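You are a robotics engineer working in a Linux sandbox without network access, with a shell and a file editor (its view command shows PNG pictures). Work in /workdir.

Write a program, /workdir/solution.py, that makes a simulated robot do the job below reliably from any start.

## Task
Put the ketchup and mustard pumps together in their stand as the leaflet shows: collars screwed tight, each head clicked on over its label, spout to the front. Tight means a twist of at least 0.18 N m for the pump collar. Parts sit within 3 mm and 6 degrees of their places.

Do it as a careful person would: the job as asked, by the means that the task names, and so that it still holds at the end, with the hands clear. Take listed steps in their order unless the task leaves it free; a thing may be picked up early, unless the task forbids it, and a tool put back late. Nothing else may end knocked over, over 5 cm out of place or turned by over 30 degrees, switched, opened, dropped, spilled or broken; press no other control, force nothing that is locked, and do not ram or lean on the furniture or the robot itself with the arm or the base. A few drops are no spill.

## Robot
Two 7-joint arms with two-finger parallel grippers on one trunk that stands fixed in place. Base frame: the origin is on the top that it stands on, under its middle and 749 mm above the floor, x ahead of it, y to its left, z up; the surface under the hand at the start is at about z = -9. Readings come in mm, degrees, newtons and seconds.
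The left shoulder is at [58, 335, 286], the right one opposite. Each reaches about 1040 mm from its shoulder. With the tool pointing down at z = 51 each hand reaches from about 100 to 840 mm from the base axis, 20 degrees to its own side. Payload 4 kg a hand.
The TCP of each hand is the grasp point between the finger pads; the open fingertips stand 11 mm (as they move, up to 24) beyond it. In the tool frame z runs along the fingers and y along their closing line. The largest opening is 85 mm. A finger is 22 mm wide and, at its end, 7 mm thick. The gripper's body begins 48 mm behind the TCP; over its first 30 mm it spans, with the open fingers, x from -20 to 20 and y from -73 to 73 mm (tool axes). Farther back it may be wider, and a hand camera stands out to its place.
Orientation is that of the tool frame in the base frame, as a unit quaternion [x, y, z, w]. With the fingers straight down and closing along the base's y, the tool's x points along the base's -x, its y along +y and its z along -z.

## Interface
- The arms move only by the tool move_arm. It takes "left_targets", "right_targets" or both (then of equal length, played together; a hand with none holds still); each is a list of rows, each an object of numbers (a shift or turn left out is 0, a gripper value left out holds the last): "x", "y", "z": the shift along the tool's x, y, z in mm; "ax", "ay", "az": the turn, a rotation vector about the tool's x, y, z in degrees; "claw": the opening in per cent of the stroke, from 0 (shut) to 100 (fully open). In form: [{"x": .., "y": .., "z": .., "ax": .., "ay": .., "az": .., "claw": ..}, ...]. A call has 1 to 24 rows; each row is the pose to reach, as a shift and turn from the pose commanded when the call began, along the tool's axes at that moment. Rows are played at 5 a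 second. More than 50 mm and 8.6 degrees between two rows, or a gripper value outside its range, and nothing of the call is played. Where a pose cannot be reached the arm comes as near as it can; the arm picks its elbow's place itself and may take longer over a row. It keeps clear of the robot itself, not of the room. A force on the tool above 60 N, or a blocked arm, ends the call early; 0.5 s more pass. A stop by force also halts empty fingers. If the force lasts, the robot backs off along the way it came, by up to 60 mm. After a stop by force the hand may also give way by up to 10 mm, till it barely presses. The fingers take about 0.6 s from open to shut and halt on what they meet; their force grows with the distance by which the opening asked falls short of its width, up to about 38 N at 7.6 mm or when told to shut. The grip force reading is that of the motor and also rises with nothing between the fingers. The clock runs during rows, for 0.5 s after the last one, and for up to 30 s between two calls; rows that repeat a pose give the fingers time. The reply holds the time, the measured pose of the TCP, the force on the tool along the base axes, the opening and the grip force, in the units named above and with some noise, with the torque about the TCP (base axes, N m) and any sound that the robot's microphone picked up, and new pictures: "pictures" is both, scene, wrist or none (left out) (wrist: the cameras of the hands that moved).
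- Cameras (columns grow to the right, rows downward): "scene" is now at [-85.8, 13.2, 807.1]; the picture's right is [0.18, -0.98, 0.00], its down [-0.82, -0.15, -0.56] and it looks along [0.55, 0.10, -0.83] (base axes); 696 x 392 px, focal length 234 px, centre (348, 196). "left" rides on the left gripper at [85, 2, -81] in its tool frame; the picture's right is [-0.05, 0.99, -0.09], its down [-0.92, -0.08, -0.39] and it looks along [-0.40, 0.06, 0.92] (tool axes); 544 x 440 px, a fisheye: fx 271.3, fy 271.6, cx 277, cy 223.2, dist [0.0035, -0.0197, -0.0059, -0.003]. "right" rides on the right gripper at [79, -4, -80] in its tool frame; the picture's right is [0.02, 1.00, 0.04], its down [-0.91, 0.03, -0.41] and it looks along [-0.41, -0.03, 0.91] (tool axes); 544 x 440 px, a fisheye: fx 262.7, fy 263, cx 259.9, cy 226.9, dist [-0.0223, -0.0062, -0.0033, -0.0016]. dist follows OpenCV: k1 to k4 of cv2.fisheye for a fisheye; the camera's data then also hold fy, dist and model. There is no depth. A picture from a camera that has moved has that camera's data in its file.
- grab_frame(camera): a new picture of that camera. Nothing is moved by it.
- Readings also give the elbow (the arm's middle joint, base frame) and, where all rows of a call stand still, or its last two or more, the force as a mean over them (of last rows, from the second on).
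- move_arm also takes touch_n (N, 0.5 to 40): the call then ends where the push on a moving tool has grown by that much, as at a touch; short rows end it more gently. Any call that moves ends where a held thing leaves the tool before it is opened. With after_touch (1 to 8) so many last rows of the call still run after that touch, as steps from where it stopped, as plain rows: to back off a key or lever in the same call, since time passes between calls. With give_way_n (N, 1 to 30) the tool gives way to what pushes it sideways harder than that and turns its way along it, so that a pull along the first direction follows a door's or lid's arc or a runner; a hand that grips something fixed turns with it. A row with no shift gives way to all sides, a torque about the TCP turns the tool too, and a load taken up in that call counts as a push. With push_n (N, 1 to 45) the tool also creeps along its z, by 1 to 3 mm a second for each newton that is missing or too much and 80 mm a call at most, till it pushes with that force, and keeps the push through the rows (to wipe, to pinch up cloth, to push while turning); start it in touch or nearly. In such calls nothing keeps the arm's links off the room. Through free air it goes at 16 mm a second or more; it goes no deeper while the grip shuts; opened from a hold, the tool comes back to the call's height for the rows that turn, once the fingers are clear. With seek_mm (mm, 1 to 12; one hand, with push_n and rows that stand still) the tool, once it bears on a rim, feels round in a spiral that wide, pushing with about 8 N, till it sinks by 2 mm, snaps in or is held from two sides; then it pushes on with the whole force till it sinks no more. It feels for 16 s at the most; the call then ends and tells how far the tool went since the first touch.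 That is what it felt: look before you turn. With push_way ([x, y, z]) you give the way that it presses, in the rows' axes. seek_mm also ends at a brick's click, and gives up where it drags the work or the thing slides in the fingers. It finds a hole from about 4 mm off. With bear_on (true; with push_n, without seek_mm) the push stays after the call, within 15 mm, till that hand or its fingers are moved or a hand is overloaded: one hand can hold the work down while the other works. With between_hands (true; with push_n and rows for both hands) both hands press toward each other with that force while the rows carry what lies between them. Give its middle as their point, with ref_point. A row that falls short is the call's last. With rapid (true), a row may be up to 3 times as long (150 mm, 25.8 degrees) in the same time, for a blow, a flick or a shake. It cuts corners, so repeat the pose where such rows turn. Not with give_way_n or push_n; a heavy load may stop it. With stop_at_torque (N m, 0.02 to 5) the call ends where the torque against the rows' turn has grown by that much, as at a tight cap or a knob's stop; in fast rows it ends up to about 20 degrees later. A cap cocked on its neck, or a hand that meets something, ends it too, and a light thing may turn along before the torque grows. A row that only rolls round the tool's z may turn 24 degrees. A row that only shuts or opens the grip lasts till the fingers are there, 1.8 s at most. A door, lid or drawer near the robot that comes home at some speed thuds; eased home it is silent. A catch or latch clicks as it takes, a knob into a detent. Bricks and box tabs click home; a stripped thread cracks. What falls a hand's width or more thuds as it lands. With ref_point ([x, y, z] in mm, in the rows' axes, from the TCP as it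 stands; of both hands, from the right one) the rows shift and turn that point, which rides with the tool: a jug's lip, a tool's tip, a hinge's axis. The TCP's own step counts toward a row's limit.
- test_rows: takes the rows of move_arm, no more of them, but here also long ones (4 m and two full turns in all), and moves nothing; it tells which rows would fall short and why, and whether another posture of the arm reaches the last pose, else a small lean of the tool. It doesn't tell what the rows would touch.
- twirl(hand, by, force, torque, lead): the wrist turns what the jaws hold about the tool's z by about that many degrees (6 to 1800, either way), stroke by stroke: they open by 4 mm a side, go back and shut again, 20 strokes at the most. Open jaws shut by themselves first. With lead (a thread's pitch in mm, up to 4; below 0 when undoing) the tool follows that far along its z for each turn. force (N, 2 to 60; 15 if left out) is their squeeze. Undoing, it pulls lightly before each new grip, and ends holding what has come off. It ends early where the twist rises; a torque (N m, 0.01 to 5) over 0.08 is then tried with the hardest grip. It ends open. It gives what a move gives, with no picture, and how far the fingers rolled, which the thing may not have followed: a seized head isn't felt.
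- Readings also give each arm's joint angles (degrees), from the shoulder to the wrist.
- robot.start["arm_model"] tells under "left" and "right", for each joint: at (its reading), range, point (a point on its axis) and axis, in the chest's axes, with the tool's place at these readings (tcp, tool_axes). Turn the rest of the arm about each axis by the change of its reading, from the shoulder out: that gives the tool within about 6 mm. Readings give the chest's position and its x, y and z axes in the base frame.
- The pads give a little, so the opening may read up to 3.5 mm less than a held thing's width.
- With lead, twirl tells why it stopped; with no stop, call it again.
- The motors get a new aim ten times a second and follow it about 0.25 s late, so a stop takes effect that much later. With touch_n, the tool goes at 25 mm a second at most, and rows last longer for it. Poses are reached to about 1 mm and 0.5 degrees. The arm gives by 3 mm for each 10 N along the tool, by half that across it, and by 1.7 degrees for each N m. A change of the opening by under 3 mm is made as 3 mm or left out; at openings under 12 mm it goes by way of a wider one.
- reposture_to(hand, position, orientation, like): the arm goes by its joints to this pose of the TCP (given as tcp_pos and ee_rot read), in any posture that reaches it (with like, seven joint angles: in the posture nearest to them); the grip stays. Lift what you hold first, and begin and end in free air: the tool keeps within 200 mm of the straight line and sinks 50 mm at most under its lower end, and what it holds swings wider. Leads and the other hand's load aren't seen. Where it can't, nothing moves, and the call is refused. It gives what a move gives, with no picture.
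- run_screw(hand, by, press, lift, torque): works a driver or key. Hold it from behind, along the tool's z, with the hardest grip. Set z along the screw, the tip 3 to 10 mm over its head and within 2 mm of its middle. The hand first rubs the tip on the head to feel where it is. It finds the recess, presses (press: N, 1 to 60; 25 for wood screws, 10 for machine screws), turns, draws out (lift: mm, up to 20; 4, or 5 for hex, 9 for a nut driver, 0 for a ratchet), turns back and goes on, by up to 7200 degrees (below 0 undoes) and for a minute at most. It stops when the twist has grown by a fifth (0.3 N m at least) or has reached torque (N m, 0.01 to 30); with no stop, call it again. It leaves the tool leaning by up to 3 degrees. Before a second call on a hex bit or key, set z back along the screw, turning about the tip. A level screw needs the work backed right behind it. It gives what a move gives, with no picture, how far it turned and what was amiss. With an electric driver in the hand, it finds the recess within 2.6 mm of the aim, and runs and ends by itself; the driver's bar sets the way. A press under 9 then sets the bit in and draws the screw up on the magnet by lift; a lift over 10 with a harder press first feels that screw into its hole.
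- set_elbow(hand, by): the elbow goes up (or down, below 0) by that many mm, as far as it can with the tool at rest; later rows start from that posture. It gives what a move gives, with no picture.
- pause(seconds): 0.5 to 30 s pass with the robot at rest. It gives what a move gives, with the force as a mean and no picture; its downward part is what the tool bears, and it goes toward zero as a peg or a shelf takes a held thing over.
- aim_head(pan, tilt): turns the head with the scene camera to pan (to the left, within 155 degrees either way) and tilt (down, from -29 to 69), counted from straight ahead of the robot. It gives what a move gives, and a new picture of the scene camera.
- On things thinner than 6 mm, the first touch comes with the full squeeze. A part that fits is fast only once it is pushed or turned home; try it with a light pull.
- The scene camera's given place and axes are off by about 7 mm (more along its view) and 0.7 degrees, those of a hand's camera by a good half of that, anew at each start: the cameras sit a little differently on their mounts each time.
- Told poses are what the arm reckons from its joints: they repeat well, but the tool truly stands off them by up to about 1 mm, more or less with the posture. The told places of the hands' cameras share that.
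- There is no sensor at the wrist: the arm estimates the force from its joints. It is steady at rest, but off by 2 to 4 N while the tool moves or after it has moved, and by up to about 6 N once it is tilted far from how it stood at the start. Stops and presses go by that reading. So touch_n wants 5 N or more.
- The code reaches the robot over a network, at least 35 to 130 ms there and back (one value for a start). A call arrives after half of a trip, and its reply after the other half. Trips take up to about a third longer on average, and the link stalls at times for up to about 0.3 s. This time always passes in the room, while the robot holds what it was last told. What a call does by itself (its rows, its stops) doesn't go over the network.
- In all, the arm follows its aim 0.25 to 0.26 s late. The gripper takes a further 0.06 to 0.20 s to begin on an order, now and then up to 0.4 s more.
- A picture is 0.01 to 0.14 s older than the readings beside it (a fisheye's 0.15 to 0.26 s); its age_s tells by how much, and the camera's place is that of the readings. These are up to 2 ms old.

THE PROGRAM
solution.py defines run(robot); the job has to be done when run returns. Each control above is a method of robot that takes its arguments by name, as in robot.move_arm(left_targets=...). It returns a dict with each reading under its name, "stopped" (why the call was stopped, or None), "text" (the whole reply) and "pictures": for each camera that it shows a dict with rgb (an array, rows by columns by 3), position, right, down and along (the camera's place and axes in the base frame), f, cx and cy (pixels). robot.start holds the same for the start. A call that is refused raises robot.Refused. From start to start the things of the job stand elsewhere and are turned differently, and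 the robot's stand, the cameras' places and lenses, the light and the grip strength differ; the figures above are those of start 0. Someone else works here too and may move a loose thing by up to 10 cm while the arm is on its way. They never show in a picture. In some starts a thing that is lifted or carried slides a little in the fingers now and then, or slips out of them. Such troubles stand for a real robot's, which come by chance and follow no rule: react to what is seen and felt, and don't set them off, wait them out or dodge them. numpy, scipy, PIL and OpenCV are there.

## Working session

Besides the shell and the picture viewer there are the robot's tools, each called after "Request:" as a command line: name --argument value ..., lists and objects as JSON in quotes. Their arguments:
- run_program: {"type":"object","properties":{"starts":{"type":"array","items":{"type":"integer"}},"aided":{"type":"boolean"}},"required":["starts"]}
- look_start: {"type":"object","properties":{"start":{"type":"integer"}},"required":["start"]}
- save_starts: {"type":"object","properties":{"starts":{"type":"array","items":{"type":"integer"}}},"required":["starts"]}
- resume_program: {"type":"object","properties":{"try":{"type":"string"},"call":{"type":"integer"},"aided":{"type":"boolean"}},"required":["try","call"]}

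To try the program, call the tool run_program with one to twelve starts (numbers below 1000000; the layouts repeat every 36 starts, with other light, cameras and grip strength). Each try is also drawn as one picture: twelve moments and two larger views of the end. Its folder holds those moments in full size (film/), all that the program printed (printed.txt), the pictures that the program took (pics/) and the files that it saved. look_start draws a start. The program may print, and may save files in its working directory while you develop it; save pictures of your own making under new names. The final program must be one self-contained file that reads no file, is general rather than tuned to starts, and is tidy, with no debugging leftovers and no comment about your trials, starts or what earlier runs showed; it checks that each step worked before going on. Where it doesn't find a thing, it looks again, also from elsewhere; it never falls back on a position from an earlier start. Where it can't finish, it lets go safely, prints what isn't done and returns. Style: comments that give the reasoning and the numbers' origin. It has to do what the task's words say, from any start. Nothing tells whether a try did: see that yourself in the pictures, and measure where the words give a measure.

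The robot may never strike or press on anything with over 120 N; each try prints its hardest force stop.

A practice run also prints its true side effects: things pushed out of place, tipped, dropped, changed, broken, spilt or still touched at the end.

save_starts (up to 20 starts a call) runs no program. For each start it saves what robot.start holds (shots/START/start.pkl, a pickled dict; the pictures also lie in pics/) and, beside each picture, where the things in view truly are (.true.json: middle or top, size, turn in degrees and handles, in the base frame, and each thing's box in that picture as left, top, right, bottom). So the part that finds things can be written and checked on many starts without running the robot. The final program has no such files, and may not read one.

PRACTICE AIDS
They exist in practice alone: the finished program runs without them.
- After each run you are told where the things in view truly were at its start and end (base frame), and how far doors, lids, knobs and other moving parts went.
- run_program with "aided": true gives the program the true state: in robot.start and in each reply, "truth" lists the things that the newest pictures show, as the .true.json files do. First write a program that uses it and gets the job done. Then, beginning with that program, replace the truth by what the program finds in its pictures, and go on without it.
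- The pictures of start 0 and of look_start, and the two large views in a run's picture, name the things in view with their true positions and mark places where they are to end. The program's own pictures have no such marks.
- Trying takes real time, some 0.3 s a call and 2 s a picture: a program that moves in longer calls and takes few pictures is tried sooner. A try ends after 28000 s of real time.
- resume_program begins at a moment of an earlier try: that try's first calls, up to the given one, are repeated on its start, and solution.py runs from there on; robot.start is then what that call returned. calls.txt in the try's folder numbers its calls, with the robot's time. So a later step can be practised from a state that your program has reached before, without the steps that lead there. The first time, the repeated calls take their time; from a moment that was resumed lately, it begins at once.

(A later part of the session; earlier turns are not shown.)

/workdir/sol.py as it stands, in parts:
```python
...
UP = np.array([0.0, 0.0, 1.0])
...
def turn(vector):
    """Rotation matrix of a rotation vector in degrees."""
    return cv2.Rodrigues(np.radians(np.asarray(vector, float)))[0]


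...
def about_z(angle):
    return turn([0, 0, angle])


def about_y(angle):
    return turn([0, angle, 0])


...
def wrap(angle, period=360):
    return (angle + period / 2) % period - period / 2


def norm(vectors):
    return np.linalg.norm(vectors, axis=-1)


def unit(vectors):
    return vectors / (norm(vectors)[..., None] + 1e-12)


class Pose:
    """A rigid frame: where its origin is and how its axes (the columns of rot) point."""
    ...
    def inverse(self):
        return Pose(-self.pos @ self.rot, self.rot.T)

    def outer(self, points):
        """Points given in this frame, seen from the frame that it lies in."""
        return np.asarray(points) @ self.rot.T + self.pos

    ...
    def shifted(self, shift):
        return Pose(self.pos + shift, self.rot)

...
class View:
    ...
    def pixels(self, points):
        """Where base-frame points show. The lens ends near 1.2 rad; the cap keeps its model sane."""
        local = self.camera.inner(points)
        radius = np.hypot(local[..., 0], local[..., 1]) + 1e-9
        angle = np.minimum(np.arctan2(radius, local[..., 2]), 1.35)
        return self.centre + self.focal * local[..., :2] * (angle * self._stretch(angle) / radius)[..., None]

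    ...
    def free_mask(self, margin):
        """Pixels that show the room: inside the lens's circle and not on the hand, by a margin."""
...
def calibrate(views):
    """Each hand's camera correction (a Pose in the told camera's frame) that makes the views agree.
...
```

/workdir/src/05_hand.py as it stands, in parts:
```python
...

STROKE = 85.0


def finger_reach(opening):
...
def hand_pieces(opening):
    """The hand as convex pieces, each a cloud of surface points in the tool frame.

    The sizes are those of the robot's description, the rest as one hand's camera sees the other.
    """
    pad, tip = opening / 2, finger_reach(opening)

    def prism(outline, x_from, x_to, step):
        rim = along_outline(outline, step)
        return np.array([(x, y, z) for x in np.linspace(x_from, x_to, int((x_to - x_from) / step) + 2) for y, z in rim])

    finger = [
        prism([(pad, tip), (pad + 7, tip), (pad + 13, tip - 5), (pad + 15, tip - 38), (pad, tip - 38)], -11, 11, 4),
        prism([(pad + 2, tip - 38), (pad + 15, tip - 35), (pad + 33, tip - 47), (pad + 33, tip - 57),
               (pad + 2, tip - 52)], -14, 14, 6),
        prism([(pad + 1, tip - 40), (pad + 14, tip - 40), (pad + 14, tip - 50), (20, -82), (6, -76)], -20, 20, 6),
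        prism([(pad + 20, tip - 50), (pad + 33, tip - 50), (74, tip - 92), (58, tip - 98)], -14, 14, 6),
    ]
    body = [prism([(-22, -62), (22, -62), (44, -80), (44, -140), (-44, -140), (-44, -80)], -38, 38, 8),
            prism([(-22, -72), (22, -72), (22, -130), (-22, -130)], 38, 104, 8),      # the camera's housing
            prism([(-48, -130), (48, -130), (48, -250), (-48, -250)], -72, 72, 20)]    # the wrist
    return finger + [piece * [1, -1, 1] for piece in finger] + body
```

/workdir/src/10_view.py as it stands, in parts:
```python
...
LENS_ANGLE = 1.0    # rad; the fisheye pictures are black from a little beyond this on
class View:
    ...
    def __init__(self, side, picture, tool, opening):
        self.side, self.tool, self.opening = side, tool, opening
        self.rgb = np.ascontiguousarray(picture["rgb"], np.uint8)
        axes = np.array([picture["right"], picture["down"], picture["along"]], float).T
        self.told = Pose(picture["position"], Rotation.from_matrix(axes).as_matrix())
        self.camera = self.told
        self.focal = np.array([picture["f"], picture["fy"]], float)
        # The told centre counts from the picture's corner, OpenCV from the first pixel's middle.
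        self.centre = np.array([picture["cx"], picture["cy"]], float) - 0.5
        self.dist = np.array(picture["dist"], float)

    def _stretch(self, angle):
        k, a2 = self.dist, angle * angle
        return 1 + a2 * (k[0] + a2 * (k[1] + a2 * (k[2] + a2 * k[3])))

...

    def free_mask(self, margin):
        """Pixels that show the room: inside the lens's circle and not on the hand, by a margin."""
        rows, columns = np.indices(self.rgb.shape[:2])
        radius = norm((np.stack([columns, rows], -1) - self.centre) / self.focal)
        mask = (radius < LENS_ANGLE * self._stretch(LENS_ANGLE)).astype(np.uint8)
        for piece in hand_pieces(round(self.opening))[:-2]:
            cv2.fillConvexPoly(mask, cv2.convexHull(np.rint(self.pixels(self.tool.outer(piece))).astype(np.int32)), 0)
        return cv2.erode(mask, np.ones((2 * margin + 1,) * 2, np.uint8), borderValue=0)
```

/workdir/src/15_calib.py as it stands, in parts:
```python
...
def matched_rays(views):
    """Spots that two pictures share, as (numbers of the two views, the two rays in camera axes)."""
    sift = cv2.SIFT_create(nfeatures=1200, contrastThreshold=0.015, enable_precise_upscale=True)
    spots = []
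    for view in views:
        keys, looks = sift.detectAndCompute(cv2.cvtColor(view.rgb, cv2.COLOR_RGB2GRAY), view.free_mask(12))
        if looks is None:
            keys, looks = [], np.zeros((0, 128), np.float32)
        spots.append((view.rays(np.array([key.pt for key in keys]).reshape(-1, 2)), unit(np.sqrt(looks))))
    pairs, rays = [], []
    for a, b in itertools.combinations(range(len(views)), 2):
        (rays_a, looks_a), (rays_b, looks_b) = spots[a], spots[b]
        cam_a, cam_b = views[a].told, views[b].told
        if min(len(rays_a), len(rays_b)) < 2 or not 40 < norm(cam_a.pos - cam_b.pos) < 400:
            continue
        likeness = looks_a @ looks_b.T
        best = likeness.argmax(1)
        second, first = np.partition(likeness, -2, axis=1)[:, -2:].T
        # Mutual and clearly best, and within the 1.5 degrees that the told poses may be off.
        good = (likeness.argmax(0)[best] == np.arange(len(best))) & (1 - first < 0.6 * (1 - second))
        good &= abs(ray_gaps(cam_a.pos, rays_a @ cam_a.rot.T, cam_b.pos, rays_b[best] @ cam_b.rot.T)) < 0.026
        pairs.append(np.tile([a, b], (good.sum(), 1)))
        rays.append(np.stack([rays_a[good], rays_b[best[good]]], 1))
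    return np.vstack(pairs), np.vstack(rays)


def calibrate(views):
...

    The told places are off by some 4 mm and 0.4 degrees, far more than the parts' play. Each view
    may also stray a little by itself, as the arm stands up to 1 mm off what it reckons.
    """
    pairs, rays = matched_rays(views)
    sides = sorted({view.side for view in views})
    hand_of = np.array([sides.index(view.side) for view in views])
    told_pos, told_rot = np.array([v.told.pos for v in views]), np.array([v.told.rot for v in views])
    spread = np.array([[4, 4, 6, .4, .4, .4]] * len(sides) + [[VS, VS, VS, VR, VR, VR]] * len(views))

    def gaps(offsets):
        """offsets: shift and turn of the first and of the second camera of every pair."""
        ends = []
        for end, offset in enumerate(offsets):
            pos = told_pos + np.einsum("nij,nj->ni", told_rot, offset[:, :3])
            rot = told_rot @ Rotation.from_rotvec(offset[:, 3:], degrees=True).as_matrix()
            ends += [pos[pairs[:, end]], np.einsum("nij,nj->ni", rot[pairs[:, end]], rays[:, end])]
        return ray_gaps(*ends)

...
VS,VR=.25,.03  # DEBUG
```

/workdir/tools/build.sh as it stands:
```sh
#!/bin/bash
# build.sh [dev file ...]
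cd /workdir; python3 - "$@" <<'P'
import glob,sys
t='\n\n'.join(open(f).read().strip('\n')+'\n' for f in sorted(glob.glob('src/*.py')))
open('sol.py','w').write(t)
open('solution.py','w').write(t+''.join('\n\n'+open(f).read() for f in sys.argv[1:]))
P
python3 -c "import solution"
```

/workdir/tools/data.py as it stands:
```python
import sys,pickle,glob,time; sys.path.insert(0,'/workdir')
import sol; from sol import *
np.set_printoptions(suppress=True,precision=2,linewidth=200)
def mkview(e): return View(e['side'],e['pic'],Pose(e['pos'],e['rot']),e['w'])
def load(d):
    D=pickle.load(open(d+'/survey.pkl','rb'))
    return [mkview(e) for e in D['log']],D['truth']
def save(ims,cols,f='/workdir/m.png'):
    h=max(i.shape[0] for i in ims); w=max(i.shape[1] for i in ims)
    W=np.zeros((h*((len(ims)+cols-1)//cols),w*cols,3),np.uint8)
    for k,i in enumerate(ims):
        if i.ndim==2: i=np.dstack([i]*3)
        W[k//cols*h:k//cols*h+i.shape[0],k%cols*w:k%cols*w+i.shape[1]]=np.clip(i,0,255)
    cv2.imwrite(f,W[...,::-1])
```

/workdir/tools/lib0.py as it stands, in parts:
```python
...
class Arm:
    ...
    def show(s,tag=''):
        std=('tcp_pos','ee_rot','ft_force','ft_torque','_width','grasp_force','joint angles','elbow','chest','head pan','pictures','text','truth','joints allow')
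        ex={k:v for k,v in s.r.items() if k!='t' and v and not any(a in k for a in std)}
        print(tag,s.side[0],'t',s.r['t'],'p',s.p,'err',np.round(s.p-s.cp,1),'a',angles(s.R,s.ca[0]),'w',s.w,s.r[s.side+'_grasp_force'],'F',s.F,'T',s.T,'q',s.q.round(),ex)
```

View /workdir/m.png

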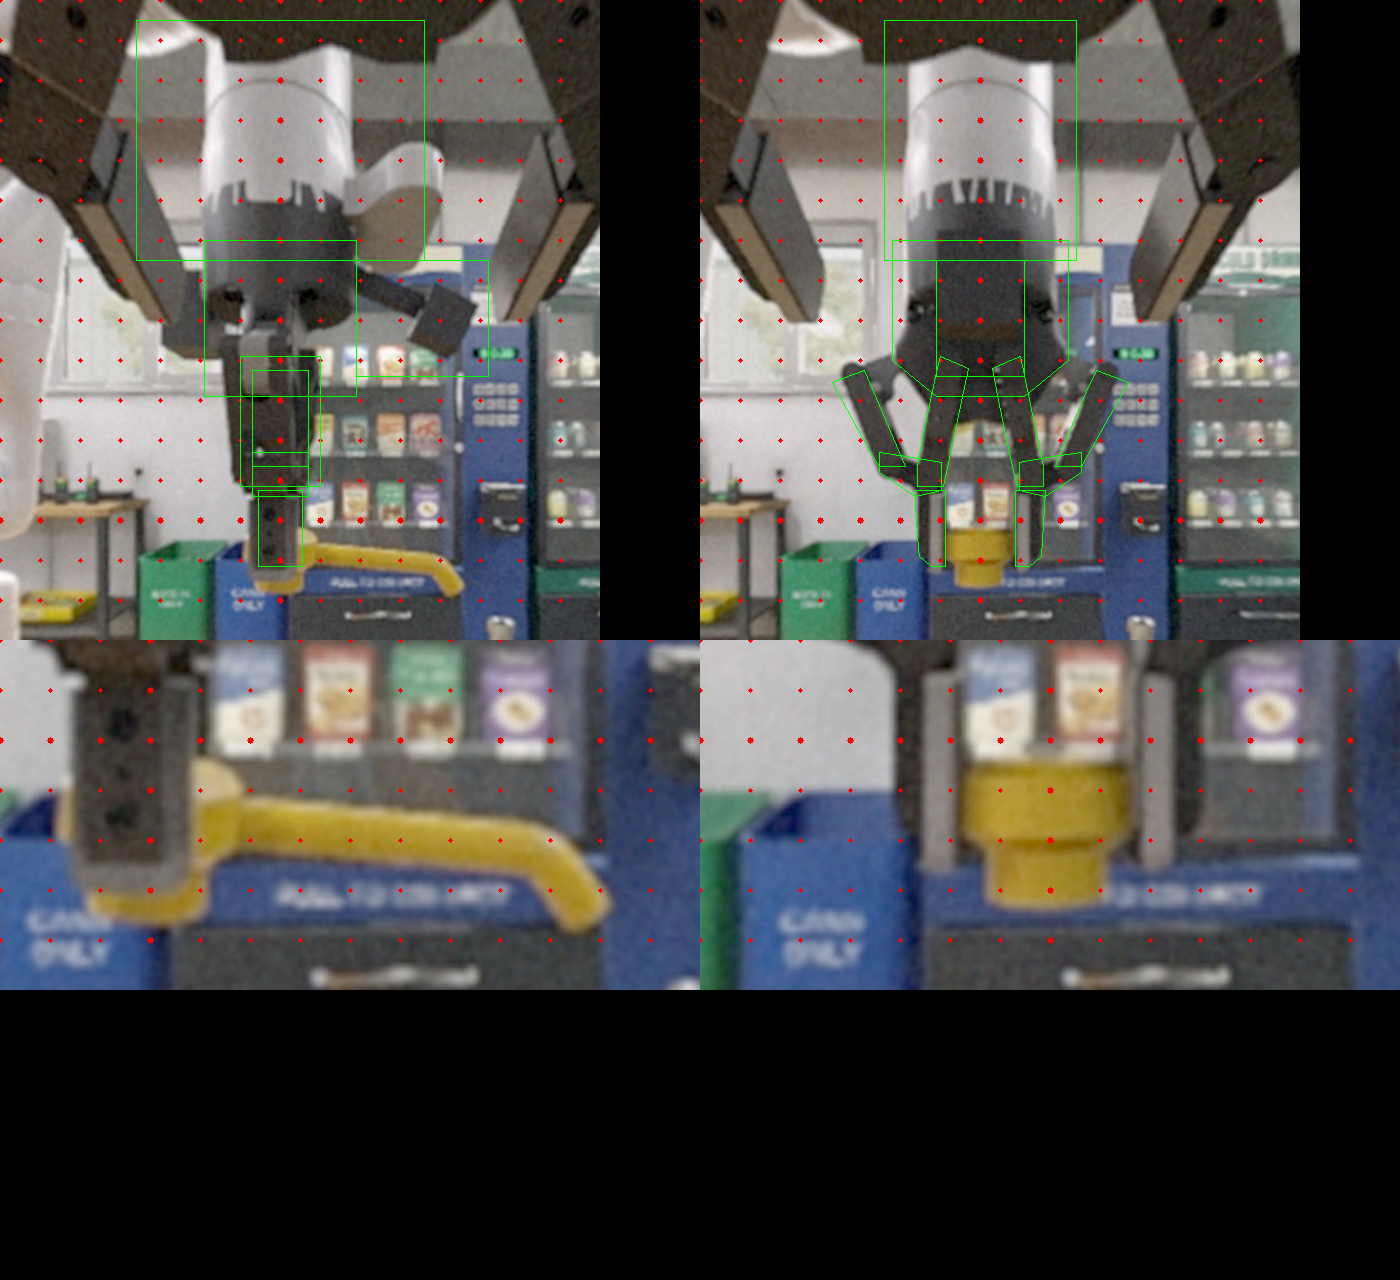

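```bash
cd /workdir
cat > src/20_shapes.py <<'E'
# ---------------------------------------------------------------- shapes

EDGE_STEP = 3.0     # mm between the points that stand for an edge: about three pixels


class Outline:
    """A rectangle with round corners, in plan; given one size only, a circle."""

    def __init__(self, length, width=None, corner=0.3, at=(0, 0)):
        self.radius = length / 2 if width is None else corner
        self.half = np.array([length, width or length]) / 2
        self.at = np.array(at, float)
        angles = np.radians(np.arange(2.5, 360, 5))
        outward = np.stack([np.cos(angles), np.sin(angles)], -1)
        self.corners = self.at + np.sign(outward) * (self.half - self.radius) + self.radius * outward
        loop = np.vstack([self.corners, self.corners[:1]])
        self.points, self.tangents = spread_along(loop, min(EDGE_STEP, length / 6))

    def distance(self, points):
        """Distance in plan, below 0 inside."""
        beyond = abs(points[..., :2] - self.at) - self.half + self.radius
        x, y = beyond[..., 0], beyond[..., 1]
        return np.hypot(np.maximum(x, 0), np.maximum(y, 0)) + np.minimum(np.maximum(x, y), 0) - self.radius


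def spread_along(line, step):
    """Evenly spread points on a line of straight pieces, and the line's direction at each."""
    run = np.r_[0, np.cumsum(norm(np.diff(line, axis=0)))]
    count = max(round(run[-1] / step), 1)
    places = (np.arange(count) + 0.5) * run[-1] / count
    behind, ahead = (np.stack([np.interp(places + d, run, axis) for axis in np.transpose(line)], -1) for d in (-.2, .2))
    return (behind + ahead) / 2, unit(ahead - behind)


def lifted(plan, z):
    return np.concatenate([plan, np.broadcast_to(z, plan.shape[:-1])[..., None]], -1)


class Prism:
    """An outline drawn up from one height to another, with holes in its top."""

    def __init__(self, outline, bottom, top, *holes):
        self.outline, self.bottom, self.top, self.holes = outline, bottom, top, holes

    def distance(self, points):
        plan = np.max([self.outline.distance(points)] + [-hole.distance(points) for hole in self.holes], 0)
        rise = np.maximum(points[..., 2] - self.top, self.bottom - points[..., 2])
        return np.hypot(np.maximum(plan, 0), np.maximum(rise, 0)) + np.minimum(np.maximum(plan, rise), 0)

    def edges(self, eye):
        """The rims and the two flanks seen from eye, each as points, directions, and the way into the material."""
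        found = []
        for outline, sense in [(self.outline, 1)] + [(hole, -1) for hole in self.holes]:
            tangents = lifted(outline.tangents, 0)
            found.append((lifted(outline.points, self.top), tangents, sense * np.cross(UP, tangents)))
        found.append((lifted(self.outline.points, self.bottom), found[0][1], UP))
        if self.outline.distance(eye) > 0:
            middle, sight = self.outline.at - eye[:2], self.outline.corners - eye[:2]
            aside = np.arctan2(sight @ [-middle[1], middle[0]], sight @ middle)
            for foot in self.outline.corners[[aside.argmin(), aside.argmax()]]:
                points, tangents = spread_along([[*foot, self.bottom], [*foot, self.top]], EDGE_STEP)
                found.append((points, tangents, lifted(unit(self.outline.at - foot), 0)))
        return found

    def hides(self, eye, points):
        """Which points lie behind the prism: a sight is tried at its two levels and where it is nearest."""
        sight = eye - points + 1e-9
        levels = (np.array([[self.bottom + 0.3], [self.top - 0.3]]) - points[:, 2]) / sight[:, 2]
        enter, leave = np.clip(np.sort(levels, 0), 0, 1)
        nearest = ((self.outline.at - points[:, :2]) * sight[:, :2]).sum(1) / (sight[:, :2] ** 2).sum(1)
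        shares = np.stack([enter, leave, np.clip(nearest, enter, leave), np.minimum(enter + 0.02, leave)])
        return (leave > enter) & (self.outline.distance(points + shares[..., None] * sight).min(0) < -0.3)


class Wire:
    """A round rod bent along a line; what shows of it are its two flanks."""

    def __init__(self, line, thickness):
        self.points, self.tangents = spread_along(line, EDGE_STEP)
        self.radius = thickness / 2

    def edges(self, eye):
        aside = unit(np.cross(self.tangents, eye - self.points))
        return [(self.points + sense * self.radius * aside, self.tangents, -sense * aside) for sense in (1, -1)]
E
cat > /tmp/k.py <<'E'
import sys; sys.path.insert(0,'/workdir/tools')
from data import *
import os
def kindof(n):
    for k in ('jar','lid','barrel','spring','plunger','collar','stand','leaflet','tray'):
        if n.endswith(k): return k
    return 'ketchup' if 'ketchup' in n else 'mustard'
out={}
for d in sorted(glob.glob('runs/009*')+glob.glob('runs/010*')):
    v,t=load(d); c=calibrate(v)
    out[d]={s:(p.pos,p.rot) for s,p in c.items()}
pickle.dump(out,open('/workdir/calibs.pkl','wb'))
E
tools/build.sh; python3 /tmp/k.py
cat >> tools/data.py <<'E'
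def kindof(n):
    for k in ('jar','lid','barrel','spring','plunger','collar','stand','leaflet','tray'):
        if n.endswith(k): return k
    return 'ketchup head' if 'ketchup' in n else 'mustard head'
def loadc(d,close=False):
    import os
    D=pickle.load(open(d+'/survey.pkl','rb'))
    C=pickle.load(open('/workdir/calibs.pkl','rb'))
    v=[mkview(e) for e in D['log']]
    if d not in C:
        C[d]={s:(p.pos,p.rot) for s,p in calibrate(v).items()}; pickle.dump(C,open('/workdir/calibs.pkl','wb'))
    if close: v+=[mkview(e) for e in D.get('close',[]) if 'other' not in e]
    for w in v: w.camera=w.told@Pose(*C[d][w.side])
    t=D['truth']
    S={'jar':(57,118,98),'stand':(196,143,59),'tray':(216,275,29),'barrel':(33,33,120)}
    a=np.array([(k['size'],S[kindof(k['name'])]) for k in t if kindof(k['name']) in S]); sc=(a[:,0]*a[:,1]).sum()/(a[:,1]**2).sum()
    return v,t,sc
def tpose(k,sc):
    kd=kindof(k['name']); R=about_z(k['yaw']-90)
    H=dict(jar=98,lid=26,barrel=120,spring=59,plunger=96,collar=26,stand=59,tray=29).get(kd,28)
    if 'head' in kd:
        R=R@about_y(k['tilt']); return Pose(np.array(k['centre'])-R@[37.5*sc,0,14*sc],R)
    return Pose(np.array(k['centre'])-[0,0,H*sc/2],R)
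E
cat > /tmp/a.py <<'E'
import sys; sys.path.insert(0,'/workdir/tools')
from data import *
# side-rectified views of round parts
ims=[]
for kd,N in (('spring',12),('plunger',6),('barrel',6)):
  L=[]
  for d in sorted(glob.glob('runs/010*')):
    v,t,sc=loadc(d,True)
    for k in t:
        if kindof(k['name'])!=kd: continue
        P=tpose(k,sc)
        for w in v:
            e=w.camera.pos-P.pos-[0,0,50]; p=np.rint(w.pixels(P.pos+np.array([[0,0,0],[0,0,k['size'][2]]]))).astype(int)
            if (p<5).any() or (p>[538,434]).any() or not w.free_mask(5)[p[:,1],p[:,0]].all(): continue
            q=norm(e[:2])/norm(e)**1.6
            s=unit(np.cross(UP,e)); K=5 if kd=='spring' else 3
            a,z=np.meshgrid(np.arange(-66,66)/K,np.arange(400,-40,-1)/K)
            pp=w.pixels(P.pos+sc*(a[...,None]*s+z[...,None]*UP)).astype(np.float32)
            im=cv2.remap(w.rgb,pp[...,0],pp[...,1],cv2.INTER_CUBIC)
            for zz in range(0,130,10): im[max(400-zz*K,0),:8]=(255,0,0)
            L.append((q,im))
  L.sort(key=lambda a:-a[0]); ims+=[i for _,i in L[:N]]
save(ims,12)
E
python3 /tmp/a.py
```

```text
(no output)
```

View /workdir/m.png

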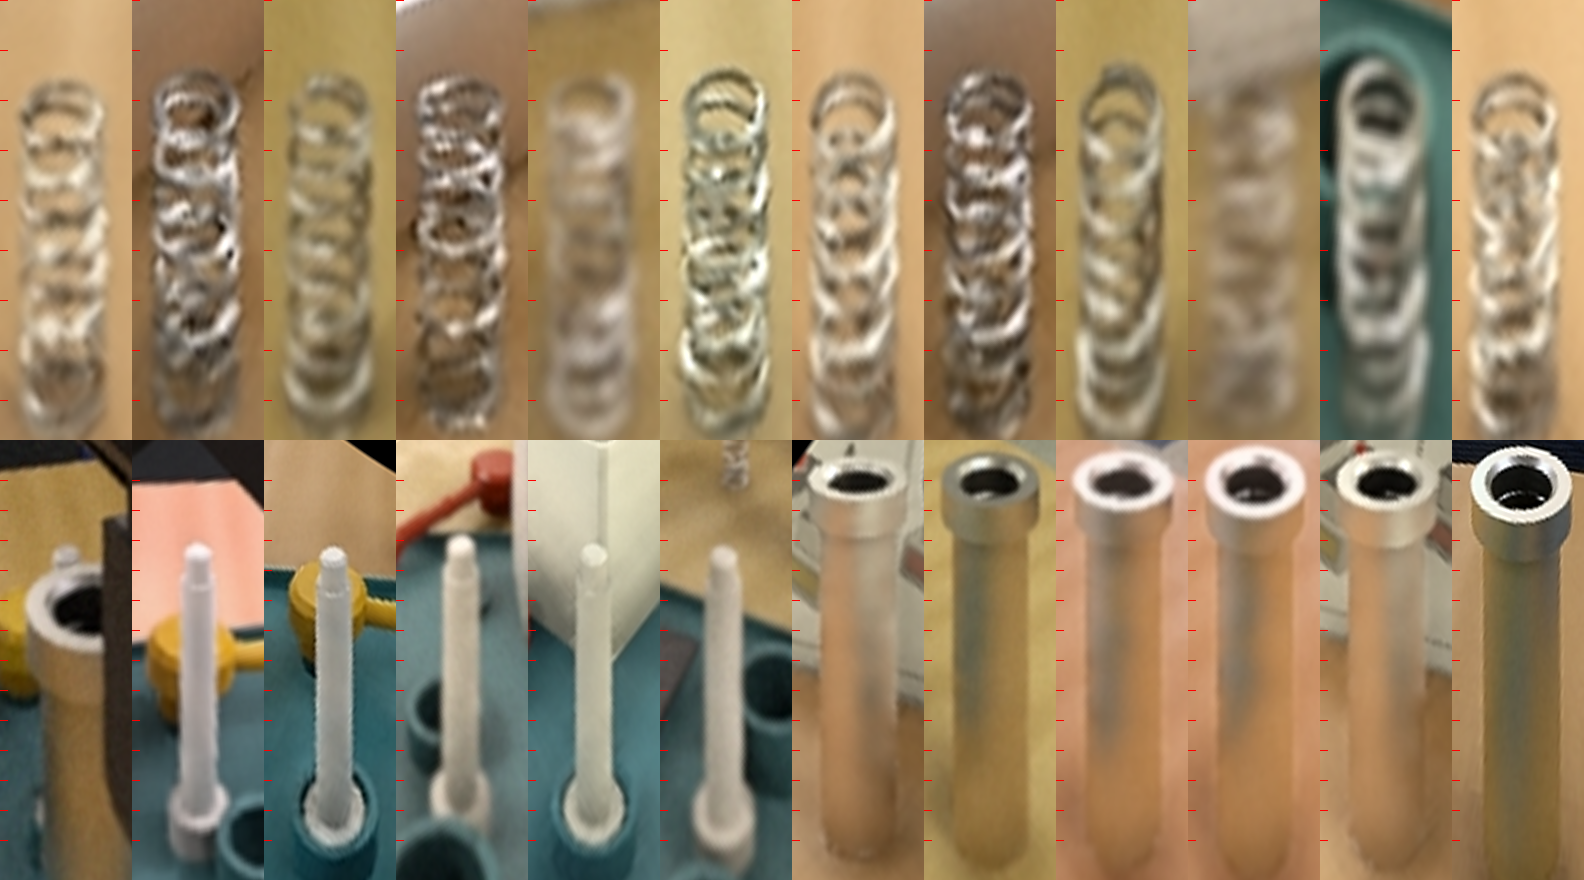

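```bash
cd /workdir && cat > /tmp/a.py <<'E'
import sys; sys.path.insert(0,'/workdir/tools')
from data import *
ang=np.radians(np.arange(0,360,45)); ring=lambda r,z: np.c_[r*np.cos(ang),r*np.sin(ang),0*ang+z]
PT={'jar':[(x,y,98) for x in(-30,0,30) for y in(-27,27)],'lid':[(x,y,10) for x in(-45,45) for y in(-20,0,20)],'collar':ring(15,26),'barrel':ring(4,120),'plunger':[(0,0,z) for z in(40,60,80)],
 'spring':[(0,0,z) for z in range(25,59,3)],'mustard head':ring(8,28),'ketchup head':ring(8,28),'stand':[(x,0,59) for x in(-50,0,50)],'tray':[(x,y,4) for x in(-120,0,120) for y in(-90,0,90)]}
rows=[]
for d in sorted(glob.glob('runs/009*')+glob.glob('runs/010*')):
  v,t,sc=loadc(d)
  for side in('left','right'):
    W=[w for w in v if w.side==side]; M=[w.free_mask(3) for w in W]
    px=np.vstack([w.rgb[m>0][::7] for w,m in zip(W,M)]).astype(float); g=np.ones(3)
    for i in range(4):
        q=px/g; s=1-q.min(1)/(q.max(1)+1); sel=(s<.22)&(px.max(1)<245); sel&=q.min(1)>np.percentile(q.min(1)[sel],50)
        g=np.median(px[sel]/px[sel].mean(1,keepdims=True),0)
    lev=np.percentile((px/g).min(1),95); g*=lev
    C={k:[] for k in list(PT)+['table']}
    for k in t:
        kd=kindof(k['name'])
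        if kd not in PT: continue
        for nm,pts in [(kd,PT[kd])]+([('table',[(x,y,0) for x in(130,-130) for y in(-50,0,50)])] if kd=='stand' else []):
          for w,m in zip(W,M):
            p=np.clip(np.rint(w.pixels(tpose(k,sc).outer(sc*np.array(pts)))).astype(int),0,[543,439]); ok=m[p[:,1],p[:,0]]>0
            C[nm]+=list(w.rgb[p[ok,1],p[ok,0]]/g)
    rows.append([np.percentile(C[k],50,0) if C[k] else [0,0,0] for k in C])
    if side=='left': print(d[-2:],g.round(),' '.join('%s %s'%(k[:3],','.join('%d'%(100*x) for x in r)) for k,r in zip(C,rows[-1])))
im=np.array(rows).transpose(1,0,2)*200
save([cv2.resize(im,None,fx=30,fy=30,interpolation=cv2.INTER_NEAREST)],1)
E
python3 /tmp/a.py
```

```text
t2 [232. 216. 199.] jar 103,103,106 lid 31,31,33 col 42,42,45 bar 16,14,14 plu 103,104,107 spr 69,67,68 mus 110,103,51 ket 92,31,22 sta 72,71,73 tra 44,65,70 tab 96,89,70
t5 [194. 175. 170.] jar 118,116,116 lid 30,29,31 col 47,46,50 bar 17,15,15 plu 131,138,139 spr 89,87,84 mus 113,94,32 ket 96,38,30 sta 73,72,73 tra 43,60,61 tab 99,88,50
t6 [166. 174. 159.] jar 109,104,104 lid 24,23,23 col 46,46,48 bar 8,7,5 plu 90,89,86 spr 74,67,60 mus 103,79,23 ket 83,20,26 sta 69,66,66 tra 42,64,69 tab 95,78,44
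36 [193. 184. 177.] jar 117,115,113 lid 23,22,22 col 37,35,37 bar 7,6,5 plu 81,79,78 spr 91,86,79 mus 109,89,14 ket 93,29,21 sta 84,84,83 tra 37,52,56 tab 91,76,41
37 [211. 202. 200.] jar 108,107,107 lid 25,24,27 col 36,36,39 bar 9,7,7 plu 84,83,84 spr 70,64,61 mus 104,80,18 ket 90,21,27 sta 62,61,62 tra 40,56,60 tab 109,81,70
39 [199. 201. 188.] jar 101,99,100 lid 34,34,36 col 44,44,47 bar 17,16,14 plu 102,103,104 spr 88,81,76 mus 102,92,26 ket 88,46,37 sta 82,80,82 tra 43,61,67 tab 102,77,60
40 [178. 175. 151.] jar 101,98,97 lid 30,28,30 col 44,44,45 bar 8,7,5 plu 95,95,93 spr 82,76,69 mus 111,96,22 ket 81,24,12 sta 72,69,69 tra 42,58,62 tab 101,88,61
43 [198. 190. 167.] jar 106,106,110 lid 25,23,24 col 40,40,43 bar 9,8,7 plu 114,113,114 spr 86,83,79 mus 120,97,29 ket 95,26,28 sta 82,81,85 tra 43,64,74 tab 98,86,59
44 [226. 216. 180.] jar 105,105,108 lid 28,28,28 col 45,45,47 bar 12,10,7 plu 84,84,87 spr 82,80,79 mus 112,107,55 ket 87,48,50 sta 65,65,63 tra 47,64,68 tab 91,76,68
45 [227. 207. 194.] jar 106,106,108 lid 25,25,26 col 47,46,51 bar 12,11,9 plu 88,88,86 spr 69,72,73 mus 103,93,1 ket 92,24,2 sta 66,64,65 tra 43,64,67 tab 90,69,50
47 [192. 215. 208.] jar 113,111,111 lid 29,28,31 col 43,43,46 bar 8,8,8 plu 89,89,89 spr 62,62,63 mus 114,98,33 ket 95,26,24 sta 92,90,92 tra 43,62,69 tab 97,79,65
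48 [174. 194. 187.] jar 124,120,122 lid 28,27,28 col 34,34,35 bar 5,5,4 plu 92,91,89 spr 70,67,60 mus 116,99,18 ket 95,26,17 sta 62,60,59 tra 37,53,58 tab 105,88,65
49 [174. 171. 164.] jar 141,141,140 lid 27,28,29 col 40,42,45 bar 9,9,7 plu 113,111,107 spr 71,69,65 mus 116,91,21 ket 87,20,24 sta 62,60,61 tra 35,64,71 tab 104,82,57
50 [172. 185. 172.] jar 127,124,126 lid 32,32,33 col 45,45,48 bar 8,8,8 plu 101,100,99 spr 73,70,61 mus 98,89,23 ket 84,28,9 sta 77,76,76 tra 40,62,67 tab 97,81,51
52 [180. 168. 150.] jar 106,101,94 lid 27,25,26 col 43,43,46 bar 11,8,7 plu 100,102,102 spr 88,83,79 mus 106,93,30 ket 94,35,30 sta 90,89,91 tra 44,59,69 tab 92,73,49
```

View /workdir/m.png

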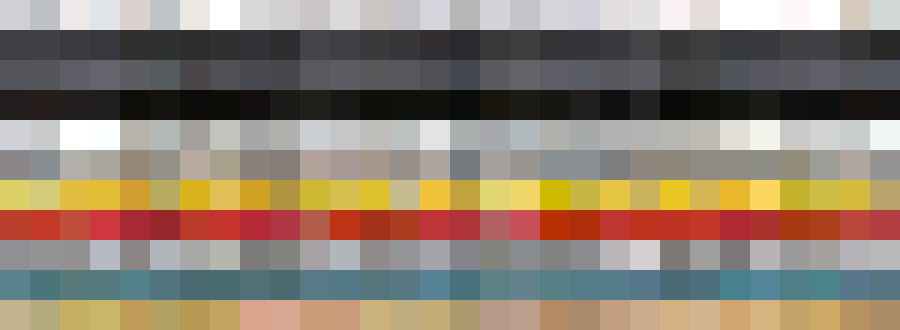

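```bash
cd /workdir && python3 - <<'E'
import re
p='src/10_view.py'; s=open(p).read()
s=s.replace("""        self.camera = self.told
""","""        self.camera, self.white = self.told, np.float32(200)
""")
s=s[:s.index("    def free_mask")]+'''    def colours(self, pixels):
        """Colours at a two-dimensional array of pixel places; a well lit white thing gives about 1."""
        return cv2.remap(self.rgb, pixels.astype(np.float32), None, cv2.INTER_CUBIC) / self.white

    @functools.cached_property
    def free_distance(self):
        """For each pixel, how far it is from the hand, the lens's circle and the picture's border."""
        rows, columns = np.indices(self.rgb.shape[:2])
        radius = norm((np.stack([columns, rows], -1) - self.centre) / self.focal)
        mask = (radius < LENS_ANGLE * self._stretch(LENS_ANGLE)).astype(np.uint8)
        mask[[0, -1]] = mask[:, [0, -1]] = 0
        for piece in hand_pieces(round(self.opening))[:PIECES_IN_SIGHT]:
            cv2.fillConvexPoly(mask, cv2.convexHull(np.rint(self.pixels(self.tool.outer(piece))).astype(np.int32)), 0)
        return cv2.distanceTransform(mask, cv2.DIST_L2, 3)

    def shows(self, pixels, margin=3):
        """Whether the room shows at these pixel places."""
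        columns, rows = np.moveaxis(np.clip(np.rint(pixels).astype(int), 0, np.array(self.rgb.shape[1::-1]) - 1), -1, 0)
        return self.free_distance[rows, columns] > margin


def ramp(value, none, full):
    return np.clip((value - none) / (full - none), 0, 1)


class Tone:
    """A family of colours: a hue (red over green, green over blue), its play, and a range of brightness."""

    def __init__(self, hue, play, darkest, brightest):
        self.hue, self.play, self.darkest, self.brightest = hue, play, darkest, brightest

    def __call__(self, colours):
        """How well colours belong to the family, from 0 to 1."""
        red, green, blue = np.moveaxis(colours, -1, 0)
        level = np.maximum(np.maximum(red, green), blue)
        off = ((red - green) / (level + 0.1) - self.hue[0]) ** 2 + ((green - blue) / (level + 0.1) - self.hue[1]) ** 2
        return (np.exp(-off / (2 * self.play ** 2))
                * ramp(level, self.darkest - 0.2, self.darkest) * ramp(level, self.brightest + 0.2, self.brightest))


WHITE = Tone((0, 0), 0.1, 0.75, 9)
STEEL = Tone((0.02, 0.02), 0.1, 0.5, 9)
DARK = Tone((0, 0), 0.12, 0, 0.5)
BLACK = Tone((0, 0), 0.2, 0, 0.18)
TEAL = Tone((-0.26, -0.07), 0.13, 0.2, 9)
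YELLOW = Tone((0.15, 0.62), 0.2, 0.5, 9)
RED = Tone((0.62, 0.03), 0.2, 0.4, 9)
'''
open(p,'w').write(s)
p='src/15_calib.py'; s=open(p).read()
s=s.replace("view.free_mask(12))","\n                                            (view.free_distance > 12).astype(np.uint8))").replace("GRAY), \n","GRAY),\n")
s=s.replace("[[VS, VS, VS, VR, VR, VR]]","[[.25, .25, .25, .03, .03, .03]]")
s='\n'.join(l for l in s.split('\n') if not l.endswith('# DEBUG'))
s=s.rstrip('\n')+'''


def white_of(views):
    """What a camera makes of white: the cast of its brighter greys, at the level that 5 % of all pixels pass."""
    colours = np.vstack([view.rgb[view.free_distance > 3][::7] for view in views]).astype(float) + 0.5
    cast = np.ones(3)
    for _ in range(4):
        low, high = (colours / cast).min(1), (colours / cast).max(1)
        grey = (low > 0.78 * high) & (colours.max(1) < 245)
        grey &= low >= np.median(low[grey])
        cast = np.median(colours[grey] / colours[grey].mean(1, keepdims=True), 0)
    return (cast * np.percentile((colours / cast).min(1), 95)).astype(np.float32)
'''
open(p,'w').write(s)
p='src/05_hand.py'; s=open(p).read()
s=s.replace("STROKE = 85.0\n","STROKE = 85.0\nPIECES_IN_SIGHT = 9     # the fingers and the palm; the other pieces lie behind the hand's own camera\n")
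s=s.replace("""            prism([(-22, -72), (22, -72), (22, -130), (-22, -130)], 38, 104, 8),      # the camera's housing
            prism([(-48, -130), (48, -130), (48, -250), (-48, -250)], -72, 72, 20)]    # the wrist""","""            prism([(-22, -74), (22, -74), (22, -130), (-22, -130)], -60, 104, 8),     # the camera on its bracket
            prism([(-46, -130), (46, -130), (46, -190), (-46, -190)], -42, 82, 16)]    # the wrist""")
open(p,'w').write(s)
E
cat > src/25_things.py <<'E'
# ---------------------------------------------------------------- the things of the job

class Kind:
    """A sort of thing. Its frame has the origin under its middle and x along its length, to the front.

    symmetry: the turn after which it looks the same, 0 for a round thing.
    bulk: prisms that stand in for its wires when room is reckoned.
    """

    def __init__(self, name, tone, prisms, symmetry=0, wires=(), bulk=()):
        self.name, self.tone, self.prisms, self.symmetry = name, tone, prisms, symmetry
        self.drawn, self.solids = [*prisms, *wires], [*prisms, *bulk]
        self.height = max(prism.top for prism in prisms)
        self.skin = np.vstack([lifted(prism.outline.points, z) for prism in self.solids
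                               for z in (prism.bottom, prism.top)])
        self.radius = norm(self.skin[:, :2]).max()


def pump_head(name, tone):
    return Kind(name, tone, [Prism(Outline(24), 0, 12), Prism(Outline(35), 12, 27.5)], 360,
                wires=[Wire([(18, 0, 18), (76, 0, 18), (88, 0, 6)], 9.5)],
                bulk=[Prism(Outline(78, 10, 4, at=(54, 0)), 3, 23)])


# Sizes as the hand cameras measure them. All things share one factor, which differs from start to start.
BAY_OFFSET = 50
STAND = Kind("stand", STEEL, [Prism(Outline(143, 196), 0, 59, Outline(121.5, 60.5, at=(0, BAY_OFFSET)),
                                    Outline(121.5, 60.5, at=(0, -BAY_OFFSET)))], 180)
JAR = Kind("jar", WHITE, [Prism(Outline(118, 57, 4), 0, 98, Outline(112, 51))], 180)
LID = Kind("lid", DARK, [Prism(Outline(120, 59), 6, 10), Prism(Outline(36), 10, 26, Outline(29.5))], 180,
           bulk=[Prism(Outline(110, 49), 0, 6)])
BARREL = Kind("barrel", STEEL, [Prism(Outline(26), 0, 108), Prism(Outline(33), 108, 120, Outline(22))])
SPRING = Kind("spring", STEEL, [Prism(Outline(18), 0, 59)])
PLUNGER = Kind("plunger", WHITE, [Prism(Outline(20), 0, 12), Prism(Outline(11.7), 12, 84), Prism(Outline(9), 84, 96)])
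COLLAR = Kind("collar", DARK, [Prism(Outline(45), 0, 26, Outline(13.5))])
MUSTARD_HEAD, KETCHUP_HEAD = pump_head("mustard head", YELLOW), pump_head("ketchup head", RED)
SOCKETS = [Kind("tray socket", TEAL, [Prism(Outline(width), 0, 25, Outline(width - 6))]) for width in (28, 30, 36)]


class Thing:
    """One thing of a kind, where it is and how large."""

    def __init__(self, kind, pose, scale):
        self.kind, self.pose, self.scale = kind, pose, scale

    def at(self, pose):
        return Thing(self.kind, pose, self.scale)

    def outer(self, points):
        return self.pose.outer(self.scale * np.asarray(points))

    def inner(self, points):
        return self.pose.inner(points) / self.scale

    @property
    def middle(self):
        return self.outer(UP * self.kind.height / 2)

    @property
    def extent(self):
        return self.scale * np.hypot(self.kind.radius, self.kind.height / 2)

    def distance(self, points):
        local = self.inner(points)
        return self.scale * np.min([solid.distance(local) for solid in self.kind.solids], 0)

    def hides(self, eye, points):
        return np.any([prism.hides(self.inner(eye), self.inner(points)) for prism in self.kind.prisms], 0)

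    def edges(self, eye, others):
        """Points on the edges that show from eye, their directions and the way into the material."""
        found = [np.stack(np.broadcast_arrays(*edge)) for shape in self.kind.drawn for edge in shape.edges(self.inner(eye))]
        points, tangents, inward = np.concatenate(found, 1)
        points, sight = self.outer(points), unit(self.middle - eye)
        shown = ~self.hides(eye, points)
        for other in others:
            if norm(np.cross(other.middle - eye, sight)) < self.extent + other.extent:
                shown &= ~other.hides(eye, points)
        self.group = np.concatenate([[k] * e.shape[1] for k, e in enumerate(found)])[shown]  # DEBUG
        return points[shown], tangents[shown] @ self.pose.rot.T, inward[shown] @ self.pose.rot.T
E
cat > src/30_fit.py <<'E'
# ---------------------------------------------------------------- laying a shape onto pictures

class EdgeSearch:
    """What the pictures show across a thing's edges.

    For each edge point: peaks says how much like an edge of this thing the picture is at each of
    the steps (pixels outward), and slopes by how many pixels the point moves outward when the
    thing shifts (3), turns (3) and grows (1, per cent) in the given frame.
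    """

    def __init__(self, thing, views, others, frame, reach):
        self.steps = np.arange(-reach, reach + 0.1, 0.5)
        found = [self._search(thing, view, others, frame) for view in views]
        self.slopes, self.weights, self.peaks, self.places = (np.concatenate(column) for column in zip(*found))

    def _search(self, thing, view, others, frame):
        points, tangents, inward = thing.edges(view.camera.pos, others)
        shown = view.shows(view.pixels(points), 2)
        points, tangents, inward = points[shown], tangents[shown], inward[shown]
        self.group = np.r_[getattr(self, "group", []), thing.group[shown]]  # DEBUG
        if not len(points):
            return np.zeros((0, 7)), np.zeros(0), *np.zeros((2, 0, len(self.steps)))
        pixels = view.pixels(points)
        lens = (view.pixels(points[:, None] + 0.1 * np.eye(3)) - pixels[:, None]) / 0.1
        along = np.einsum("ni,nij->nj", tangents, lens)
        across = unit(along)[:, ::-1] * [1, -1]
        across *= np.where(np.einsum("ni,nij,nj->n", inward, lens, across) > 0, -1, 1)[:, None]
        pull, lever = np.einsum("nij,nj->ni", lens, across) @ frame.rot, frame.inner(points)
        slopes = np.c_[pull, np.radians(np.cross(lever, pull)), (pull * (lever - frame.inner(thing.pose.pos))).sum(1) / 100]
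        # An edge seen end on, or from far, gives fewer independent pixels than it has points.
        weights = np.minimum(norm(along) * EDGE_STEP / 3, 1.5)

        line = pixels[:, None] + self.steps[:, None] * across[:, None]
        before, middle, after = (view.colours(line + side * unit(along)[:, None]) for side in (-1, 0, 1))
        colours = ndimage.gaussian_filter1d((before + middle + after) / 3, 1.0, axis=1)
        rise = norm(np.gradient(colours, 0.5, axis=1))
        lengthwise = ndimage.gaussian_filter1d(norm(after - before) / 2, 1.0, axis=1)
        # Contrast counts against the brightness there, so that black on dark teal has its say.
        contrast = np.maximum(rise - lengthwise, 0) / (colours.max(-1) + 0.3)
        inside = np.roll(thing.kind.tone(colours), 3, axis=1)
        lower, upper = np.roll(rise, 1, axis=1), np.roll(rise, -1, axis=1)
        is_peak = (rise > lower) & (rise >= upper) & view.shows(line, 2) & (abs(self.steps) < self.steps[-1] - 1)
        peaks = is_peak * contrast / (contrast + 0.04) * (0.4 + 0.6 * inside)
        places = self.steps + 0.25 * is_peak * (upper - lower) / np.maximum(2 * rise - lower - upper, 1e-9)
        return slopes, weights, peaks, places

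    def likeness(self, play):
        """peaks, each widened by play pixels."""
        offsets = np.arange(-int(2 * play), int(2 * play) + 1) / 2
        return ndimage.grey_dilation(self.peaks, structure=-(offsets[None] / play) ** 2, mode="constant")

    def best_change(self, spread):
        """The change that most edges speak for: random tries within the spread, drawn ever closer round the best."""
        dice = np.random.default_rng(0)
        tries = dice.normal(size=(1200, 7)) * np.linspace(0, 1.6, 1200)[:, None] ** 0.5
        for play, scatter in ((4, 0.3), (3, 0.15), (2, 0.07), (1.5, 0)):
            columns = np.clip(np.rint(2 * (self.slopes @ (tries * spread).T - self.steps[0])), 0, len(self.steps) - 1)
            votes = self.weights @ np.take_along_axis(self.likeness(play), columns.astype(int), 1)
            best = tries[np.argsort((tries[:, spread > 0] ** 2).sum(1) / 2 - votes)[:20]]
            tries = np.repeat(best, 20, 0) + scatter * dice.normal(size=(400, 7))
        return best[0] * spread

    def nearest_peaks(self, change):
        misses = self.places - (self.slopes @ change)[:, None]
        worth = self.peaks * np.exp(-(misses / 1.3) ** 2)
        chosen = np.arange(len(worth)), worth.argmax(1)
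        return misses[chosen], worth[chosen]

    def refine(self, change, spread, so_far):
        """Least squares on the nearest peaks. A point counts as good to a pixel only, as neighbours err alike."""
        slopes, held = self.slopes * spread, np.where(spread > 0, spread, 1)
        for _ in range(4):
            misses, worth = self.nearest_peaks(change)
            weighted = slopes.T * self.weights * worth
            change = change + spread * np.linalg.solve(weighted @ slopes + np.eye(7),
                                                       weighted @ misses - (so_far + change) / held)
        return change

    def support(self, change):
        """The share of the expected edges that the pictures show."""
        return self.weights @ self.nearest_peaks(change)[1] / (self.weights.sum() + 5)


def fit(thing, views, others, spread, frame=None):
    """The thing moved to where its edges lie best on the pictures, and the support that it has there.

    spread: how far it may be off (one standard deviation) in shift, turn and size, in the given
    frame or else about its own foot.
    """
    frame, spread = frame or Pose(thing.pose.pos, about_z(thing.pose.yaw)), np.array(spread, float)
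    so_far = np.zeros(7)
    for reach in (24, 5, 5):
        search = EdgeSearch(thing, views, others, frame, reach)
        change = search.refine(search.best_change(spread) if reach > 5 else np.zeros(7), spread, so_far)
        move = frame @ Pose(change[:3], turn(change[3:6])) @ frame.inverse()
        thing = Thing(thing.kind, move @ thing.pose, thing.scale * (1 + change[6] / 100))
        frame, so_far = frame.shifted(frame.rot @ change[:3]), so_far + change
    return thing, search.support(change)
E
tools/build.sh
cat >> tools/data.py <<'E'
KINDS={k.name:k for k in (STAND,JAR,LID,BARREL,SPRING,PLUNGER,COLLAR,MUSTARD_HEAD,KETCHUP_HEAD)}
def world(d,close=False):
    v,t,sc=loadc(d,close)
    for s in('left','right'):
        W=[w for w in v if w.side==s]; g=white_of([w for w in W if w.tool.pos[2]>280])
        for w in W: w.white=g
    return v,[Thing(KINDS[kindof(k['name'])],tpose(k,sc),sc) for k in t if kindof(k['name']) in KINDS],t
def overlay(th,w,others=(),size=300,R=None,extra=()):
    p=w.pixels(th.edges(w.camera.pos,others)[0]); q=w.pixels(th.outer(th.kind.skin)); c=(q.min(0)+q.max(0))/2; R=R or int((q.max(0)-q.min(0)).max()/2+10)
    k=size/(2*R); im=cv2.warpAffine(w.rgb,np.array([[k,0,size/2-k*c[0]],[0,k,size/2-k*c[1]]]),(size,size),flags=cv2.INTER_CUBIC)
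    if th.kind.tone is DARK: im=(255*(im/255)**.6).astype(np.uint8)
    for x in p: cv2.circle(im,tuple(np.rint((x-c)*k+size/2).astype(int)),1,(0,255,0),-1)
    for e in extra:
        for x in w.pixels(e.edges(w.camera.pos,[o for o in [th,*others] if o is not e and o.kind is not e.kind])[0]): cv2.circle(im,tuple(np.rint((x-c)*k+size/2).astype(int)),1,(255,0,255),-1)
    return im
def seeing(th,v,n=6):
    V=[w for w in v if w.shows(w.pixels(th.outer(th.kind.skin[::5]))).mean()>.7]
    return sorted(V,key=lambda w:norm(w.camera.pos-th.middle))[:n]
E
cat > /tmp/a.py <<'E'
import sys; sys.path.insert(0,'/workdir/tools')
from data import *
rng=np.random.default_rng(0); R={}; ims=[]; G={}
for d in sorted(glob.glob('runs/010*')):
    v,T,_=world(d)
    for th in T:
        V=seeing(th,v); O=[o for o in T if o is not th]
        if len(V)<2: continue
        st=th.at(Pose(th.pose.pos+rng.normal(size=3)*[3,3,1.5],about_z(rng.normal()*3)@th.pose.rot))
        t0=time.time(); f,s=fit(st,V,O,[4,4,2,0,0,4*(th.kind.symmetry>0),0]); dt=time.time()-t0
        R.setdefault(th.kind.name,[]).append(np.r_[f.pose.pos-th.pose.pos,wrap(f.pose.yaw-th.pose.yaw)*(th.kind.symmetry>0),s,dt])
        if d.endswith('43') and len(R[th.kind.name])%2==1 or th.kind is STAND and d.endswith('43'): ims+=[overlay(f,w,O) for w in V[:2]]
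for k,r in R.items():
    r=np.array(r); print(k,len(r),'mean',r.mean(0),'sd',r.std(0)[:5],'max',abs(r).max(0)[:4],'minsup %.2f'%r[:,4].min())
save(ims,6)
E
python3 /tmp/a.py
```

```text
jar 24 mean [ 0.06  0.07 -0.03  0.04  0.61  0.16] sd [0.7  0.65 0.72 0.3  0.06] max [1.45 1.17 1.69 0.52] minsup 0.50
lid 24 mean [ 0.1  -0.13 -0.93  0.04  0.56  0.13] sd [0.65 0.56 0.86 0.35 0.05] max [1.43 1.49 2.68 0.57] minsup 0.46
barrel 24 mean [-0.02 -0.07  0.34  0.    0.42  0.08] sd [0.57 0.53 0.84 0.   0.04] max [1.12 1.35 2.2  0.  ] minsup 0.35
spring 24 mean [ 0.04  0.14 -1.11  0.    0.41  0.05] sd [0.56 0.62 1.16 0.   0.05] max [1.41 1.5  3.16 0.  ] minsup 0.31
plunger 24 mean [ 0.03  0.2  -0.28  0.    0.52  0.09] sd [0.74 0.65 0.84 0.   0.05] max [1.5  1.92 1.95 0.  ] minsup 0.43
collar 24 mean [ 0.13  0.07 -0.3   0.    0.56  0.07] sd [0.75 0.59 0.81 0.   0.05] max [1.53 1.24 2.42 0.  ] minsup 0.45
ketchup head 12 mean [-0.04  0.18 -1.26 -0.07  0.55  0.08] sd [0.48 0.54 0.79 0.53 0.06] max [1.11 1.11 2.91 1.4 ] minsup 0.47
mustard head 12 mean [ 0.51  0.55 -0.78  0.02  0.56  0.08] sd [0.75 0.59 0.94 0.34 0.06] max [1.59 1.22 2.74 0.71] minsup 0.45
stand 12 mean [-0.5  -0.19 -2.9  -0.03  0.55  0.24] sd [0.49 0.51 0.9  0.29 0.04] max [1.51 1.02 4.56 0.5 ] minsup 0.47
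```

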